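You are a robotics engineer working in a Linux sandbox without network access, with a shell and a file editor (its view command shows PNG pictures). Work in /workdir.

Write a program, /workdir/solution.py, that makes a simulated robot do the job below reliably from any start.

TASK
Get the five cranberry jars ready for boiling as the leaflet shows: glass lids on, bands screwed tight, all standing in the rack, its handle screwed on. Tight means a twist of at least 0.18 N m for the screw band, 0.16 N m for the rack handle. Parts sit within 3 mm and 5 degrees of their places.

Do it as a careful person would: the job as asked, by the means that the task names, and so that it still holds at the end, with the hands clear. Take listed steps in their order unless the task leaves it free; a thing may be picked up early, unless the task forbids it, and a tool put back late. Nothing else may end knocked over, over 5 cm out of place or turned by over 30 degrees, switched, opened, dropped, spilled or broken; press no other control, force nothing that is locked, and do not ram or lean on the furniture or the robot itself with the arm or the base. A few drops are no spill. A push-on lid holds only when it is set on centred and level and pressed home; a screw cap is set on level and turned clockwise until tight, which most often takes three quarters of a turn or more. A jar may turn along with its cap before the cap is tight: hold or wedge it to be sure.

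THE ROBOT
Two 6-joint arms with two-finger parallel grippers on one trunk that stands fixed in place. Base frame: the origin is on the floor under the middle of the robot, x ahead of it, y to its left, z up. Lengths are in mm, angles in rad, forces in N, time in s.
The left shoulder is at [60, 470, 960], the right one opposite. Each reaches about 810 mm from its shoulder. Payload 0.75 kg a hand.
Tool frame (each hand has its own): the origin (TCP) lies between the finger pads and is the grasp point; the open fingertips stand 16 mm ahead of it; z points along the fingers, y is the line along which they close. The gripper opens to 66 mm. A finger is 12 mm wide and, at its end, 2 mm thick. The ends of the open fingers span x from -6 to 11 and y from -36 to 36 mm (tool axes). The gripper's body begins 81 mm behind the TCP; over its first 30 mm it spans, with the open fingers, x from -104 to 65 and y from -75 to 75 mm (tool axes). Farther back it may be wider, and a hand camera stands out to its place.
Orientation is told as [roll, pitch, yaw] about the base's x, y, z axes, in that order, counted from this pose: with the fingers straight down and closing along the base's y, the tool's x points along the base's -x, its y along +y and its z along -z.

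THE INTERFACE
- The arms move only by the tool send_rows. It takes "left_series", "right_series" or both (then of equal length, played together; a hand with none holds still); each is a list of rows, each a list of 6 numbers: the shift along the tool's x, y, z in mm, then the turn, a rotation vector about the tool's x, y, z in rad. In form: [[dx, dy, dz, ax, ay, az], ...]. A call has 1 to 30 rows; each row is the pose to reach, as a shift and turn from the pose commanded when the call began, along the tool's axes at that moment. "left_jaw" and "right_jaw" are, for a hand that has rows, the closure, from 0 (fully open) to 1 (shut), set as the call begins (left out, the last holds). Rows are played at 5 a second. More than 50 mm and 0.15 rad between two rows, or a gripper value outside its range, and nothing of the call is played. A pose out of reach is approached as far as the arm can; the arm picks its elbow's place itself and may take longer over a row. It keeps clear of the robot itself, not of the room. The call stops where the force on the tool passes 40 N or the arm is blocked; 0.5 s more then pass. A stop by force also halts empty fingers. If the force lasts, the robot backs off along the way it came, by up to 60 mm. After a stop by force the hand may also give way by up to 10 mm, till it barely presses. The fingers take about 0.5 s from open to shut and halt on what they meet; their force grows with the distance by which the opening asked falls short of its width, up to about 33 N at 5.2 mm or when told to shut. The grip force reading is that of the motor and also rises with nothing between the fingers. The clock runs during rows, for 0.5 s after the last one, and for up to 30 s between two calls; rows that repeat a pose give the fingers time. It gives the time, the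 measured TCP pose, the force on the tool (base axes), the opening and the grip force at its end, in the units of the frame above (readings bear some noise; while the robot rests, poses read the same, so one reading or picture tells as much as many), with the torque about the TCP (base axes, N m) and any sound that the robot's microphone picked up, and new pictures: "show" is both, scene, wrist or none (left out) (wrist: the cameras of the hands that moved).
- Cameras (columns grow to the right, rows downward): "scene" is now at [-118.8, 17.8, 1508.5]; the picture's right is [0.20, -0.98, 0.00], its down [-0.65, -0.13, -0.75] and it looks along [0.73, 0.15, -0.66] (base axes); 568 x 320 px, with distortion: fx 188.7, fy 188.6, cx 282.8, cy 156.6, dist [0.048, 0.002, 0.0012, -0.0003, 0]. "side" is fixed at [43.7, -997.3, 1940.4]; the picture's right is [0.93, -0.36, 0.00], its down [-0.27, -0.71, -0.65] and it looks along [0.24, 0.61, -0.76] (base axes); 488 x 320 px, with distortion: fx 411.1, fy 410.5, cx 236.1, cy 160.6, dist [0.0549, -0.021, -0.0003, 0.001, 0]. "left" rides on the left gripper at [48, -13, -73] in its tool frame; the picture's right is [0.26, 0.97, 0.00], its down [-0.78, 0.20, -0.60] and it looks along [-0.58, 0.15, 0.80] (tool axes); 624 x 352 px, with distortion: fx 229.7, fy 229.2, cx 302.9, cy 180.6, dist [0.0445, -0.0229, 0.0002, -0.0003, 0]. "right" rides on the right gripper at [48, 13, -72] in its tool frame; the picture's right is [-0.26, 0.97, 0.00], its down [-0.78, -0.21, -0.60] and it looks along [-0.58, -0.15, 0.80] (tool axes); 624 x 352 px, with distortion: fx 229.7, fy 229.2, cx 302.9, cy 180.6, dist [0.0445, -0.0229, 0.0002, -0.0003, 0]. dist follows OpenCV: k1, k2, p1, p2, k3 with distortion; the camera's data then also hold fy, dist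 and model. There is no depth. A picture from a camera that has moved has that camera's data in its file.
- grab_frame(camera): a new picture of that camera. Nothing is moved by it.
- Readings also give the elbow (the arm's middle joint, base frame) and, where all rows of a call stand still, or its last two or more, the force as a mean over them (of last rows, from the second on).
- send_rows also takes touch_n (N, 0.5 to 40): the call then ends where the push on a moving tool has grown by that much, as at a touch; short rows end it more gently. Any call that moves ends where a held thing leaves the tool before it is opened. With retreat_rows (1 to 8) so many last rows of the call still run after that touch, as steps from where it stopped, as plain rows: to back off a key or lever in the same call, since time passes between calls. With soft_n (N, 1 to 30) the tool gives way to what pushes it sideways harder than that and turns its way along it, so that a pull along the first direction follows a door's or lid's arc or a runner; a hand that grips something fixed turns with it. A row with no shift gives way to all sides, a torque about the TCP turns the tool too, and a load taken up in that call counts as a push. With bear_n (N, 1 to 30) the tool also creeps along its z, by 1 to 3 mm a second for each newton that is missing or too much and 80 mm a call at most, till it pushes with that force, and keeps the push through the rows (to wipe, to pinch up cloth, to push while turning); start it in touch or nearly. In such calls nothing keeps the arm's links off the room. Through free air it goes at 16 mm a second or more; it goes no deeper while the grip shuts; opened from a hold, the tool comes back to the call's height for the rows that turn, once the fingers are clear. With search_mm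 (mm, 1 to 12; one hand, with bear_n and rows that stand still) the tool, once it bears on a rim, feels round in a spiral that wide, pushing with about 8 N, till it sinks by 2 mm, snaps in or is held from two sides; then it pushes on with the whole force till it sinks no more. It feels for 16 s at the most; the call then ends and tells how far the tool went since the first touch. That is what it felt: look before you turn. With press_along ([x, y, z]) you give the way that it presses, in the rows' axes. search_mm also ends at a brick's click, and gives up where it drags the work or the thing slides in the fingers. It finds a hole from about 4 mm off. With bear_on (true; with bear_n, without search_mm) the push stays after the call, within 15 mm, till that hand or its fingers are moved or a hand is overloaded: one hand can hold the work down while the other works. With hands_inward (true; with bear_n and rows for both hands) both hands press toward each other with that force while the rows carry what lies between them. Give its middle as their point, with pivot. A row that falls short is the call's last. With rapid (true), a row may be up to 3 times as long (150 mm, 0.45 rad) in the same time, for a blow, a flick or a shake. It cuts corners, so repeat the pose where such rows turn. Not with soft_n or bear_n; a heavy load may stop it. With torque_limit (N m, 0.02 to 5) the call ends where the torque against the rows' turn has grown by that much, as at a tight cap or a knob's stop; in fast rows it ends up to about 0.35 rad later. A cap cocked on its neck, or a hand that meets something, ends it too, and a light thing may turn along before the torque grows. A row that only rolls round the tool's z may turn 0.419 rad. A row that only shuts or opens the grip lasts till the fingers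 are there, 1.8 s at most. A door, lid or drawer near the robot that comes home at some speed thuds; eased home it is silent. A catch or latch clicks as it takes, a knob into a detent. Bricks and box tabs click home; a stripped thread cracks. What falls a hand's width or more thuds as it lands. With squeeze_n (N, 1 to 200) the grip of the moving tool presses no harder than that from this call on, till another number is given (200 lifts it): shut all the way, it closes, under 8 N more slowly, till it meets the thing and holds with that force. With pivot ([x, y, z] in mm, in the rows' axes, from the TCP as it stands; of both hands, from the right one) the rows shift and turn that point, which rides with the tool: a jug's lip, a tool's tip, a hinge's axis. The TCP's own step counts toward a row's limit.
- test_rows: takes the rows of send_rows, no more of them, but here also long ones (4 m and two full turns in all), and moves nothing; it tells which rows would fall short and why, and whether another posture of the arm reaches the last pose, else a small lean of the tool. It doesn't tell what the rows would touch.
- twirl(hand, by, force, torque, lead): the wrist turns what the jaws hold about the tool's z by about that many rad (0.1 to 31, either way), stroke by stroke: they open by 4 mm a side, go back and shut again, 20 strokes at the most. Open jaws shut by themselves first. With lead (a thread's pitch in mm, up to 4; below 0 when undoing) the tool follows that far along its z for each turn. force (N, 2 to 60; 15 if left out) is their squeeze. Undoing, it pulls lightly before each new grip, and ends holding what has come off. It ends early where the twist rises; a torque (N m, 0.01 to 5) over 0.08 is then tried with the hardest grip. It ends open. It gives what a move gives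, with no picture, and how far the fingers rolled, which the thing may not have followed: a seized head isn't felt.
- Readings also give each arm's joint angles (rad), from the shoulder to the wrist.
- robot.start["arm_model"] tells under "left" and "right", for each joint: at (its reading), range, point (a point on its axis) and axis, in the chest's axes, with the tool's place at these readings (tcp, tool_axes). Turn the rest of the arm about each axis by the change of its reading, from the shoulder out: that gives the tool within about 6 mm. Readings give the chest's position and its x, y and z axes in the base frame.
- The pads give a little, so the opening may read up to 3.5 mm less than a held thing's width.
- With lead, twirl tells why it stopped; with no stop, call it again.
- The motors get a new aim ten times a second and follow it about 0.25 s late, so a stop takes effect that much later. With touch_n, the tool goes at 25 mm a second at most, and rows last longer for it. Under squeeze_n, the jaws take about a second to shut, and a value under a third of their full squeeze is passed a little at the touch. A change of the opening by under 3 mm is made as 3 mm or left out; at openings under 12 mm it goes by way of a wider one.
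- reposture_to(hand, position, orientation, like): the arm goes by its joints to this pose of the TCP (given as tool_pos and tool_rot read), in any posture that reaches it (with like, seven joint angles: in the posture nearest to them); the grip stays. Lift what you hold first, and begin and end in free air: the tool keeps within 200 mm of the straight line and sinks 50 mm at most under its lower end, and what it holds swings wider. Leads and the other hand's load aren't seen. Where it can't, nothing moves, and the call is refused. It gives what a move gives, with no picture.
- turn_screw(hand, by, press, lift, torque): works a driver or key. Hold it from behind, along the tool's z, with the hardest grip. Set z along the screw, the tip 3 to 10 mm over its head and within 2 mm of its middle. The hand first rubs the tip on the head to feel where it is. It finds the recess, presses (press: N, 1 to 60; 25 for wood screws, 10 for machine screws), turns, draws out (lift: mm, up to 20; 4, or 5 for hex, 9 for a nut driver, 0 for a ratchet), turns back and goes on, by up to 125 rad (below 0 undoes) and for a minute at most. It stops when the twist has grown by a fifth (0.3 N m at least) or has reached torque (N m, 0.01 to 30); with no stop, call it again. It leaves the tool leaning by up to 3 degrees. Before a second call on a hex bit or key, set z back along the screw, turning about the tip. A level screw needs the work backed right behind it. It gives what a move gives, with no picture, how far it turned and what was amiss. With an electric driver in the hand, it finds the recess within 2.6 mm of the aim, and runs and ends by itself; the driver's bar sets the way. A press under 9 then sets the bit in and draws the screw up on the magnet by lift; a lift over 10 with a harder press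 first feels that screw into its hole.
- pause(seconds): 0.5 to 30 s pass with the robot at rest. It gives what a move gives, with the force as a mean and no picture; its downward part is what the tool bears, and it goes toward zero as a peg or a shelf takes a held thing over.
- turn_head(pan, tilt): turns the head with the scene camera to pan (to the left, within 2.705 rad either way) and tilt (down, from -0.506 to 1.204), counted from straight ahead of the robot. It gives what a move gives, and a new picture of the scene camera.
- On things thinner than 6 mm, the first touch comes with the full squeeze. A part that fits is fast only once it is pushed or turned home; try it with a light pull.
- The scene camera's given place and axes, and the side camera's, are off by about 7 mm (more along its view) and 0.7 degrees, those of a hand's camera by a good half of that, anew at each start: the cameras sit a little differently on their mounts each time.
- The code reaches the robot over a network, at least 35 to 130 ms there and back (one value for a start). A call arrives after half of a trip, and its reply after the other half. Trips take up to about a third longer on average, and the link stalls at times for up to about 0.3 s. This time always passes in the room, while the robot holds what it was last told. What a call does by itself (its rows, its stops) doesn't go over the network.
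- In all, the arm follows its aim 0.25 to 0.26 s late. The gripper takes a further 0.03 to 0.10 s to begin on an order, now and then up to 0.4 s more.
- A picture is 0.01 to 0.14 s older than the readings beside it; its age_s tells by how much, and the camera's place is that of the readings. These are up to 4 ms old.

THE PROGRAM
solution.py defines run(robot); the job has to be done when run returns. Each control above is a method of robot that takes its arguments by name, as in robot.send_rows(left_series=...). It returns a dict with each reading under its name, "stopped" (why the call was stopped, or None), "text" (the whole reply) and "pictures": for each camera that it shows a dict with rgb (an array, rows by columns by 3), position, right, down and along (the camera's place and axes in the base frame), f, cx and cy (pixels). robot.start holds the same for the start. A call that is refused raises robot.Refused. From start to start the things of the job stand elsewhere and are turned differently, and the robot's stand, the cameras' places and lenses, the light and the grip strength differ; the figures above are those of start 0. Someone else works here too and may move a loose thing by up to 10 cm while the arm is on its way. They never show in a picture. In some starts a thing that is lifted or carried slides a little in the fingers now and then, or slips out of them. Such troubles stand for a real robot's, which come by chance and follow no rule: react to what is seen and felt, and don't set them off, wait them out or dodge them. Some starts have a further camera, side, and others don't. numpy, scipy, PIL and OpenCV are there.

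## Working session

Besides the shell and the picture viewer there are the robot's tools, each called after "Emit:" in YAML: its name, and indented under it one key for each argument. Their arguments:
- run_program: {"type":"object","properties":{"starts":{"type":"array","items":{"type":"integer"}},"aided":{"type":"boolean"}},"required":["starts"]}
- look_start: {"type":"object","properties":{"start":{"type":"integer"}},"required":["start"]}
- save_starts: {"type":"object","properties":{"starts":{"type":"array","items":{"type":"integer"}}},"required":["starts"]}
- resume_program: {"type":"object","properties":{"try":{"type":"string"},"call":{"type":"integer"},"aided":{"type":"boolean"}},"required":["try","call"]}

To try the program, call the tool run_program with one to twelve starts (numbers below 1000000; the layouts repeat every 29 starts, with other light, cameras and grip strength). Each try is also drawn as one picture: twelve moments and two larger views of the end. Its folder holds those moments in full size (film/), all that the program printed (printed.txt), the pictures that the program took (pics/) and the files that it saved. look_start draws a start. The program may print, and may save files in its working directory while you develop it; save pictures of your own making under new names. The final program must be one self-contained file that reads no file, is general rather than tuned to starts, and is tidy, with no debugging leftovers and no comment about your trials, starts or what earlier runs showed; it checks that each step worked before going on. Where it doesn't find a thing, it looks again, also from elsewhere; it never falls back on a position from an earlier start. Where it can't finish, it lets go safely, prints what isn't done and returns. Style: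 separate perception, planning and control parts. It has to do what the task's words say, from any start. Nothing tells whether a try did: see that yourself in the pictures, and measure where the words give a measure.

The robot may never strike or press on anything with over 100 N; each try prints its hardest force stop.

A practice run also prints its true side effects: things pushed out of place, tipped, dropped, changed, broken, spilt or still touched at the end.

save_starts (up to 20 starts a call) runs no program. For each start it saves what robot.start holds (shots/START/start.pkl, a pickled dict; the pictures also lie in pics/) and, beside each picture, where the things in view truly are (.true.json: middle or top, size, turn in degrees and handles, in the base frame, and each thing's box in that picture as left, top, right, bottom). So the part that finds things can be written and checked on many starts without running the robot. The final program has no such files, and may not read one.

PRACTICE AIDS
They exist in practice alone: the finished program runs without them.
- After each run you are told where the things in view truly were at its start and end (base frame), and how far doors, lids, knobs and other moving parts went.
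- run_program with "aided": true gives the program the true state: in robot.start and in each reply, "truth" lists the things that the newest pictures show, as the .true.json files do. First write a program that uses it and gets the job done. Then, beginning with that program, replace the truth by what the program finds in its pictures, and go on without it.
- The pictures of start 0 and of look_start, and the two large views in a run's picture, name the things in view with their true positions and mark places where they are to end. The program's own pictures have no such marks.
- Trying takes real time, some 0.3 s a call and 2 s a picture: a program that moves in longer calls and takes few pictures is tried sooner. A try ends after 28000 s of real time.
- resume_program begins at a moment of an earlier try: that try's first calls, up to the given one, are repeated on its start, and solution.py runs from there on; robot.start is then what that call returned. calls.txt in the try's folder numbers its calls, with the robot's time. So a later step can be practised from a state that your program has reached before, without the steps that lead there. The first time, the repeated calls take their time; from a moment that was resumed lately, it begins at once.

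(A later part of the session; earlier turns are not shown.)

Emit:
run_program:
  starts: [52,53,54,55,56,57,58,60]
  aided: true

```text
start 52: the program ran to its end; ended at 42 s after 14 calls; force stops 0; side effects: none; picture: runs/015_start52/film.png
truly, at the start (base frame, mm): preserving rack middle [564.0, 112.0, 756.0], turned -90.0 degrees; cranberry jar middle [604.0, 358.0, 785.0], turned -96.0 degrees; glass sealing lid middle [636.0, -81.0, 757.0], turned -148.0 degrees; cranberry jar middle [623.0, 289.0, 785.0], turned -90.0 degrees; glass sealing lid middle [600.0, -169.0, 757.0], turned -83.0 degrees; cranberry jar middle [535.0, 461.0, 785.0], turned -90.0 degrees; glass sealing lid middle [552.0, -243.0, 757.0], turned 96.0 degrees; cranberry jar middle [535.0, 375.0, 785.0], turned -90.0 degrees; glass sealing lid middle [535.0, -89.0, 757.0], turned -90.0 degrees; cranberry jar middle [535.0, 289.0, 785.0], turned -90.0 degrees; glass sealing lid middle [535.0, -175.0, 757.0], turned -90.0 degrees; screw band middle [447.0, 375.0, 761.0], turned -90.0 degrees; screw band middle [447.0, 289.0, 761.0], turned -90.0 degrees; screw band middle [447.0, -89.0, 761.0], turned -90.0 degrees; screw band middle [447.0, -175.0, 761.0], turned -90.0 degrees; screw band middle [447.0, -261.0, 761.0], turned -90.0 degrees
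truly, at the end (base frame, mm): preserving rack middle [564.0, 112.0, 756.0], turned -90.0 degrees; cranberry jar middle [604.0, 358.0, 785.0], turned -96.0 degrees; glass sealing lid middle [636.0, -81.0, 757.0], turned -148.0 degrees; cranberry jar middle [623.0, 289.0, 785.0], turned -90.0 degrees; glass sealing lid middle [600.0, -169.0, 757.0], turned -83.0 degrees; cranberry jar middle [535.0, 461.0, 785.0], turned -90.0 degrees; glass sealing lid middle [552.0, -243.0, 757.0], turned 96.0 degrees; cranberry jar middle [535.0, 375.0, 785.0], turned -90.0 degrees; glass sealing lid middle [535.0, -89.0, 757.0], turned -90.0 degrees; cranberry jar middle [535.0, 289.0, 785.0], turned -90.0 degrees; glass sealing lid middle [535.0, -175.0, 757.0], turned -90.0 degrees; screw band middle [447.0, 375.0, 761.0], turned -90.0 degrees; screw band middle [447.0, 289.0, 761.0], turned -90.0 degrees; screw band middle [447.0, -89.0, 761.0], turned -90.0 degrees; screw band middle [447.0, -175.0, 761.0], turned -90.0 degrees; screw band middle [447.0, -261.0, 761.0], turned -90.0 degrees

start 53: the program ran to its end; ended at 41 s after 14 calls; force stops 0; side effects: none; picture: runs/015_start53/film.png
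truly, at the start (base frame, mm): preserving rack middle [528.0, 89.0, 756.0], turned -3.0 degrees; cranberry jar middle [613.0, 398.0, 785.0], turned -74.0 degrees; glass sealing lid middle [623.0, -89.0, 757.0], turned -90.0 degrees; cranberry jar middle [636.0, 286.0, 785.0], turned 17.0 degrees; glass sealing lid middle [623.0, -175.0, 757.0], turned -90.0 degrees; cranberry jar middle [535.0, 461.0, 785.0], turned -90.0 degrees; glass sealing lid middle [623.0, -261.0, 757.0], turned -90.0 degrees; cranberry jar middle [535.0, 375.0, 785.0], turned -90.0 degrees; glass sealing lid middle [533.0, -74.0, 757.0], turned -84.0 degrees; cranberry jar middle [535.0, 289.0, 785.0], turned -90.0 degrees; glass sealing lid middle [546.0, -216.0, 757.0], turned 153.0 degrees; screw band middle [447.0, 375.0, 761.0], turned -90.0 degrees; screw band middle [447.0, 289.0, 761.0], turned -90.0 degrees; screw band middle [447.0, -89.0, 761.0], turned -90.0 degrees; screw band middle [447.0, -175.0, 761.0], turned -90.0 degrees; screw band middle [447.0, -261.0, 761.0], turned -90.0 degrees
truly, at the end (base frame, mm): preserving rack middle [528.0, 89.0, 756.0], turned -3.0 degrees; cranberry jar middle [613.0, 398.0, 785.0], turned -74.0 degrees; glass sealing lid middle [623.0, -89.0, 757.0], turned -90.0 degrees; cranberry jar middle [636.0, 286.0, 785.0], turned 17.0 degrees; glass sealing lid middle [623.0, -175.0, 757.0], turned -90.0 degrees; cranberry jar middle [535.0, 461.0, 785.0], turned -90.0 degrees; glass sealing lid middle [623.0, -261.0, 757.0], turned -90.0 degrees; cranberry jar middle [535.0, 375.0, 785.0], turned -90.0 degrees; glass sealing lid middle [533.0, -74.0, 757.0], turned -84.0 degrees; cranberry jar middle [535.0, 289.0, 785.0], turned -90.0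 degrees; glass sealing lid middle [546.0, -216.0, 757.0], turned 153.0 degrees; screw band middle [447.0, 375.0, 761.0], turned -90.0 degrees; screw band middle [447.0, 289.0, 761.0], turned -90.0 degrees; screw band middle [447.0, -89.0, 761.0], turned -90.0 degrees; screw band middle [447.0, -175.0, 761.0], turned -90.0 degrees; screw band middle [447.0, -261.0, 761.0], turned -90.0 degrees

start 54: the program ran to its end; ended at 44 s after 15 calls; force stops 0; side effects: none; picture: runs/015_start54/film.png
truly, at the start (base frame, mm): preserving rack middle [570.0, 110.0, 756.0], turned -88.0 degrees; cranberry jar middle [623.0, 375.0, 785.0], turned -90.0 degrees; glass sealing lid middle [623.0, -89.0, 757.0], turned -90.0 degrees; cranberry jar middle [623.0, 289.0, 785.0], turned -90.0 degrees; glass sealing lid middle [623.0, -175.0, 757.0], turned -90.0 degrees; cranberry jar middle [565.0, 457.0, 785.0], turned -2.0 degrees; glass sealing lid middle [623.0, -261.0, 757.0], turned -90.0 degrees; cranberry jar middle [535.0, 375.0, 785.0], turned -90.0 degrees; glass sealing lid middle [535.0, -89.0, 757.0], turned -90.0 degrees; cranberry jar middle [535.0, 289.0, 785.0], turned -90.0 degrees; glass sealing lid middle [536.0, -246.0, 757.0], turned -176.0 degrees; screw band middle [447.0, 375.0, 761.0], turned -90.0 degrees; screw band middle [433.0, 293.0, 761.0], turned -81.0 degrees; screw band middle [447.0, -89.0, 761.0], turned -90.0 degrees; screw band middle [447.0, -175.0, 761.0], turned -90.0 degrees; screw band middle [447.0, -261.0, 761.0], turned -90.0 degrees
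truly, at the end (base frame, mm): preserving rack middle [570.0, 110.0, 756.0], turned -88.0 degrees; cranberry jar middle [623.0, 375.0, 785.0], turned -90.0 degrees; glass sealing lid middle [623.0, -89.0, 757.0], turned -90.0 degrees; cranberry jar middle [623.0, 289.0, 785.0], turned -90.0 degrees; glass sealing lid middle [623.0, -175.0, 757.0], turned -90.0 degrees; cranberry jar middle [565.0, 457.0, 785.0], turned -2.0 degrees; glass sealing lid middle [623.0, -261.0, 757.0], turned -90.0 degrees; cranberry jar middle [535.0, 375.0, 785.0], turned -90.0 degrees; glass sealing lid middle [535.0, -89.0, 757.0], turned -90.0 degrees; cranberry jar middle [535.0, 289.0, 785.0], turned -90.0 degrees; glass sealing lid middle [536.0, -246.0, 757.0], turned -176.0 degrees; screw band middle [447.0, 375.0, 761.0], turned -90.0 degrees; screw band middle [433.0, 293.0, 761.0], turned -81.0 degrees; screw band middle [447.0, -89.0, 761.0], turned -90.0 degrees; screw band middle [447.0, -175.0, 761.0], turned -90.0 degrees; screw band middle [447.0, -261.0, 761.0], turned -90.0 degrees

start 55: the program ran to its end; ended at 43 s after 15 calls; force stops 0; side effects: none; picture: runs/015_start55/film.png
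truly, at the start (base frame, mm): preserving rack middle [535.0, 45.0, 756.0], turned 82.0 degrees; cranberry jar middle [623.0, 325.0, 785.0], turned -90.0 degrees; glass sealing lid middle [613.0, -124.0, 757.0], turned 145.0 degrees; cranberry jar middle [623.0, 239.0, 785.0], turned -90.0 degrees; glass sealing lid middle [602.0, -204.0, 757.0], turned -7.0 degrees; cranberry jar middle [480.0, 413.0, 785.0], turned -168.0 degrees; glass sealing lid middle [621.0, -278.0, 757.0], turned 48.0 degrees; cranberry jar middle [544.0, 333.0, 785.0], turned 12.0 degrees; glass sealing lid middle [535.0, -139.0, 757.0], turned -90.0 degrees; cranberry jar middle [535.0, 239.0, 785.0], turned -90.0 degrees; glass sealing lid middle [534.0, -298.0, 757.0], turned -102.0 degrees; screw band middle [447.0, 325.0, 761.0], turned -90.0 degrees; screw band middle [447.0, 239.0, 761.0], turned -90.0 degrees; screw band middle [447.0, -139.0, 761.0], turned -90.0 degrees; screw band middle [447.0, -225.0, 761.0], turned -90.0 degrees; screw band middle [447.0, -311.0, 761.0], turned -90.0 degrees
truly, at the end (base frame, mm): preserving rack middle [535.0, 45.0, 756.0], turned 82.0 degrees; cranberry jar middle [623.0, 325.0, 785.0], turned -90.0 degrees; glass sealing lid middle [613.0, -124.0, 757.0], turned 145.0 degrees; cranberry jar middle [623.0, 239.0, 785.0], turned -90.0 degrees; glass sealing lid middle [602.0, -204.0, 757.0], turned -7.0 degrees; cranberry jar middle [480.0, 413.0, 785.0], turned -168.0 degrees; glass sealing lid middle [621.0, -278.0, 757.0], turned 48.0 degrees; cranberry jar middle [544.0, 333.0, 785.0], turned 12.0 degrees; glass sealing lid middle [535.0, -139.0, 757.0], turned -90.0 degrees; cranberry jar middle [535.0, 239.0, 785.0], turned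 -90.0 degrees; glass sealing lid middle [534.0, -298.0, 757.0], turned -102.0 degrees; screw band middle [447.0, 325.0, 761.0], turned -90.0 degrees; screw band middle [447.0, 239.0, 761.0], turned -90.0 degrees; screw band middle [447.0, -139.0, 761.0], turned -90.0 degrees; screw band middle [447.0, -225.0, 761.0], turned -90.0 degrees; screw band middle [447.0, -311.0, 761.0], turned -90.0 degrees

start 56: the program ran to its end; ended at 43 s after 14 calls; force stops 0; side effects: none; picture: runs/015_start56/film.png
truly, at the start (base frame, mm): preserving rack middle [573.0, 114.0, 756.0], turned -90.0 degrees; cranberry jar middle [574.0, 370.0, 785.0], turned -143.0 degrees; glass sealing lid middle [646.0, -90.0, 757.0], turned 171.0 degrees; cranberry jar middle [623.0, 289.0, 785.0], turned -90.0 degrees; glass sealing lid middle [557.0, -263.0, 757.0], turned 173.0 degrees; cranberry jar middle [471.0, 451.0, 785.0], turned 178.0 degrees; glass sealing lid middle [623.0, -261.0, 757.0], turned -90.0 degrees; cranberry jar middle [548.0, 455.0, 785.0], turned -113.0 degrees; glass sealing lid middle [535.0, -89.0, 757.0], turned -90.0 degrees; cranberry jar middle [535.0, 289.0, 785.0], turned -90.0 degrees; glass sealing lid middle [577.0, -172.0, 757.0], turned -163.0 degrees; screw band middle [447.0, 375.0, 761.0], turned -90.0 degrees; screw band middle [447.0, 289.0, 761.0], turned -90.0 degrees; screw band middle [447.0, -89.0, 761.0], turned -90.0 degrees; screw band middle [447.0, -175.0, 761.0], turned -90.0 degrees; screw band middle [447.0, -261.0, 761.0], turned -90.0 degrees
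truly, at the end (base frame, mm): preserving rack middle [573.0, 114.0, 756.0], turned -90.0 degrees; cranberry jar middle [574.0, 370.0, 785.0], turned -143.0 degrees; glass sealing lid middle [646.0, -90.0, 757.0], turned 171.0 degrees; cranberry jar middle [623.0, 289.0, 785.0], turned -90.0 degrees; glass sealing lid middle [557.0, -263.0, 757.0], turned 173.0 degrees; cranberry jar middle [471.0, 451.0, 785.0], turned 178.0 degrees; glass sealing lid middle [623.0, -261.0, 757.0], turned -90.0 degrees; cranberry jar middle [548.0, 455.0, 785.0], turned -113.0 degrees; glass sealing lid middle [535.0, -89.0, 757.0], turned -90.0 degrees; cranberry jar middle [535.0, 289.0, 785.0], turned -90.0 degrees; glass sealing lid middle [577.0, -172.0, 757.0], turned -163.0 degrees; screw band middle [447.0, 375.0, 761.0], turned -90.0 degrees; screw band middle [447.0, 289.0, 761.0], turned -90.0 degrees; screw band middle [447.0, -89.0, 761.0], turned -90.0 degrees; screw band middle [447.0, -175.0, 761.0], turned -90.0 degrees; screw band middle [447.0, -261.0, 761.0], turned -90.0 degrees

start 57: the program ran to its end; ended at 40 s after 14 calls; force stops 0; side effects: none; picture: runs/015_start57/film.png
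truly, at the start (base frame, mm): preserving rack middle [505.0, 100.0, 756.0], turned -76.0 degrees; cranberry jar middle [627.0, 373.0, 785.0], turned -93.0 degrees; glass sealing lid middle [623.0, -89.0, 757.0], turned -90.0 degrees; cranberry jar middle [622.0, 288.0, 785.0], turned -93.0 degrees; glass sealing lid middle [623.0, -175.0, 757.0], turned -90.0 degrees; cranberry jar middle [545.0, 464.0, 785.0], turned -93.0 degrees; glass sealing lid middle [623.0, -261.0, 757.0], turned -90.0 degrees; cranberry jar middle [532.0, 371.0, 785.0], turned -77.0 degrees; glass sealing lid middle [521.0, -92.0, 757.0], turned 176.0 degrees; cranberry jar middle [535.0, 293.0, 785.0], turned -93.0 degrees; glass sealing lid middle [535.0, -175.0, 757.0], turned -90.0 degrees; screw band middle [438.0, 406.0, 761.0], turned 3.0 degrees; screw band middle [447.0, 298.0, 761.0], turned -93.0 degrees; screw band middle [438.0, -126.0, 761.0], turned -120.0 degrees; screw band middle [542.0, -257.0, 761.0], turned 121.0 degrees; screw band middle [447.0, -261.0, 761.0], turned -90.0 degrees
truly, at the end (base frame, mm): preserving rack middle [505.0, 100.0, 756.0], turned -76.0 degrees; cranberry jar middle [627.0, 373.0, 785.0], turned -93.0 degrees; glass sealing lid middle [623.0, -89.0, 757.0], turned -90.0 degrees; cranberry jar middle [622.0, 288.0, 785.0], turned -93.0 degrees; glass sealing lid middle [623.0, -175.0, 757.0], turned -90.0 degrees; cranberry jar middle [545.0, 464.0, 785.0], turned -93.0 degrees; glass sealing lid middle [623.0, -261.0, 757.0], turned -90.0 degrees; cranberry jar middle [532.0, 371.0, 785.0], turned -77.0 degrees; glass sealing lid middle [521.0, -92.0, 757.0], turned 176.0 degrees; cranberry jar middle [535.0, 293.0, 785.0], turned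 -93.0 degrees; glass sealing lid middle [535.0, -175.0, 757.0], turned -90.0 degrees; screw band middle [438.0, 406.0, 761.0], turned 3.0 degrees; screw band middle [447.0, 298.0, 761.0], turned -93.0 degrees; screw band middle [438.0, -126.0, 761.0], turned -120.0 degrees; screw band middle [542.0, -257.0, 761.0], turned 121.0 degrees; screw band middle [447.0, -261.0, 761.0], turned -90.0 degrees

start 58: the program ran to its end; ended at 44 s after 15 calls; force stops 0; side effects: none; picture: runs/015_start58/film.png
truly, at the start (base frame, mm): preserving rack middle [563.0, 93.0, 756.0], turned -86.0 degrees; cranberry jar middle [623.0, 375.0, 785.0], turned -90.0 degrees; glass sealing lid middle [623.0, -89.0, 757.0], turned -90.0 degrees; cranberry jar middle [623.0, 289.0, 785.0], turned -90.0 degrees; glass sealing lid middle [623.0, -175.0, 757.0], turned -90.0 degrees; cranberry jar middle [535.0, 461.0, 785.0], turned -90.0 degrees; glass sealing lid middle [623.0, -261.0, 757.0], turned -90.0 degrees; cranberry jar middle [535.0, 375.0, 785.0], turned -90.0 degrees; glass sealing lid middle [547.0, -131.0, 757.0], turned -156.0 degrees; cranberry jar middle [535.0, 289.0, 785.0], turned -90.0 degrees; glass sealing lid middle [517.0, -243.0, 757.0], turned 75.0 degrees; screw band middle [435.0, 423.0, 761.0], turned 34.0 degrees; screw band middle [447.0, 289.0, 761.0], turned -90.0 degrees; screw band middle [447.0, -89.0, 761.0], turned -90.0 degrees; screw band middle [447.0, -175.0, 761.0], turned -90.0 degrees; screw band middle [447.0, -261.0, 761.0], turned -90.0 degrees
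truly, at the end (base frame, mm): preserving rack middle [563.0, 93.0, 756.0], turned -86.0 degrees; cranberry jar middle [623.0, 375.0, 785.0], turned -90.0 degrees; glass sealing lid middle [623.0, -89.0, 757.0], turned -90.0 degrees; cranberry jar middle [623.0, 289.0, 785.0], turned -90.0 degrees; glass sealing lid middle [623.0, -175.0, 757.0], turned -90.0 degrees; cranberry jar middle [535.0, 461.0, 785.0], turned -90.0 degrees; glass sealing lid middle [623.0, -261.0, 757.0], turned -90.0 degrees; cranberry jar middle [535.0, 375.0, 785.0], turned -90.0 degrees; glass sealing lid middle [547.0, -131.0, 757.0], turned -156.0 degrees; cranberry jar middle [535.0, 289.0, 785.0], turned -90.0 degrees; glass sealing lid middle [517.0, -243.0, 757.0], turned 75.0 degrees; screw band middle [435.0, 423.0, 761.0], turned 34.0 degrees; screw band middle [447.0, 289.0, 761.0], turned -90.0 degrees; screw band middle [447.0, -89.0, 761.0], turned -90.0 degrees; screw band middle [447.0, -175.0, 761.0], turned -90.0 degrees; screw band middle [447.0, -261.0, 761.0], turned -90.0 degrees

start 60: the program ran to its end; ended at 42 s after 14 calls; force stops 0; side effects: none; picture: runs/015_start60/film.png
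truly, at the start (base frame, mm): preserving rack middle [495.0, 70.0, 756.0], turned -89.0 degrees; cranberry jar middle [623.0, 325.0, 785.0], turned -90.0 degrees; glass sealing lid middle [623.0, -139.0, 757.0], turned -90.0 degrees; cranberry jar middle [623.0, 239.0, 785.0], turned -90.0 degrees; glass sealing lid middle [551.0, -325.0, 757.0], turned -93.0 degrees; cranberry jar middle [535.0, 411.0, 785.0], turned -90.0 degrees; glass sealing lid middle [646.0, -297.0, 757.0], turned -47.0 degrees; cranberry jar middle [535.0, 325.0, 785.0], turned -90.0 degrees; glass sealing lid middle [535.0, -139.0, 757.0], turned -90.0 degrees; cranberry jar middle [535.0, 239.0, 785.0], turned -90.0 degrees; glass sealing lid middle [553.0, -251.0, 757.0], turned 42.0 degrees; screw band middle [433.0, 381.0, 761.0], turned -163.0 degrees; screw band middle [447.0, 239.0, 761.0], turned -90.0 degrees; screw band middle [447.0, -139.0, 761.0], turned -90.0 degrees; screw band middle [447.0, -225.0, 761.0], turned -90.0 degrees; screw band middle [447.0, -311.0, 761.0], turned -90.0 degrees
truly, at the end (base frame, mm): preserving rack middle [495.0, 70.0, 756.0], turned -89.0 degrees; cranberry jar middle [623.0, 325.0, 785.0], turned -90.0 degrees; glass sealing lid middle [623.0, -139.0, 757.0], turned -90.0 degrees; cranberry jar middle [623.0, 239.0, 785.0], turned -90.0 degrees; glass sealing lid middle [551.0, -325.0, 757.0], turned -93.0 degrees; cranberry jar middle [535.0, 411.0, 785.0], turned -90.0 degrees; glass sealing lid middle [646.0, -297.0, 757.0], turned -47.0 degrees; cranberry jar middle [535.0, 325.0, 785.0], turned -90.0 degrees; glass sealing lid middle [535.0, -139.0, 757.0], turned -90.0 degrees; cranberry jar middle [535.0, 239.0, 785.0],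 turned -90.0 degrees; glass sealing lid middle [553.0, -251.0, 757.0], turned 42.0 degrees; screw band middle [433.0, 381.0, 761.0], turned -163.0 degrees; screw band middle [447.0, 239.0, 761.0], turned -90.0 degrees; screw band middle [447.0, -139.0, 761.0], turned -90.0 degrees; screw band middle [447.0, -225.0, 761.0], turned -90.0 degrees; screw band middle [447.0, -311.0, 761.0], turned -90.0 degrees
```

```bash
cd /workdir; ls; ls src dev runs | head -150; wc src/*.py
```

```text
dev
pics
runs
shots
solution.py
src
start0
view
dev:
ctl.py
e1.py
e2.py
e3.py
e4.py
e5.py
e6.py
e7.py
e8.py
geo.py
kin.py
lib0.py
load.py
lp.py
mont.py
obs.py
obs2.py
poses.pkl
poses2.pkl
t1.py
t10.py
t11.py
t12.py
t13.py
t14.py
t15.py
t16.py
t17.py
t18.py
t2.py
t3.py
t4.py
t5.py
t6.py
t7.py
t8.py
t9.py

runs:
003_start7
004_start7
005_start1
005_start2
005_start22
005_start3
006_start1
006_start2
006_start22
007_start1
008_start1
009_start1
010_start1
011_start1
012_start1
012_start2
012_start22
012_start3
013_start1
013_start2
013_start22
013_start3
014_start40
014_start41
014_start42
014_start43
014_start44
014_start45
014_start46
014_start47
014_start48
014_start49
014_start50
014_start51
015_start52
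015_start53
015_start54
015_start55
015_start56
015_start57
015_start58
015_start60

src:
a_head.py
b_model.py
c_see.py
d_find.py
   15    88   556 src/a_head.py
  134   748  5626 src/b_model.py
  279  1785 14358 src/c_see.py
   43   272  2319 src/d_find.py
  471  2893 22859 total
```

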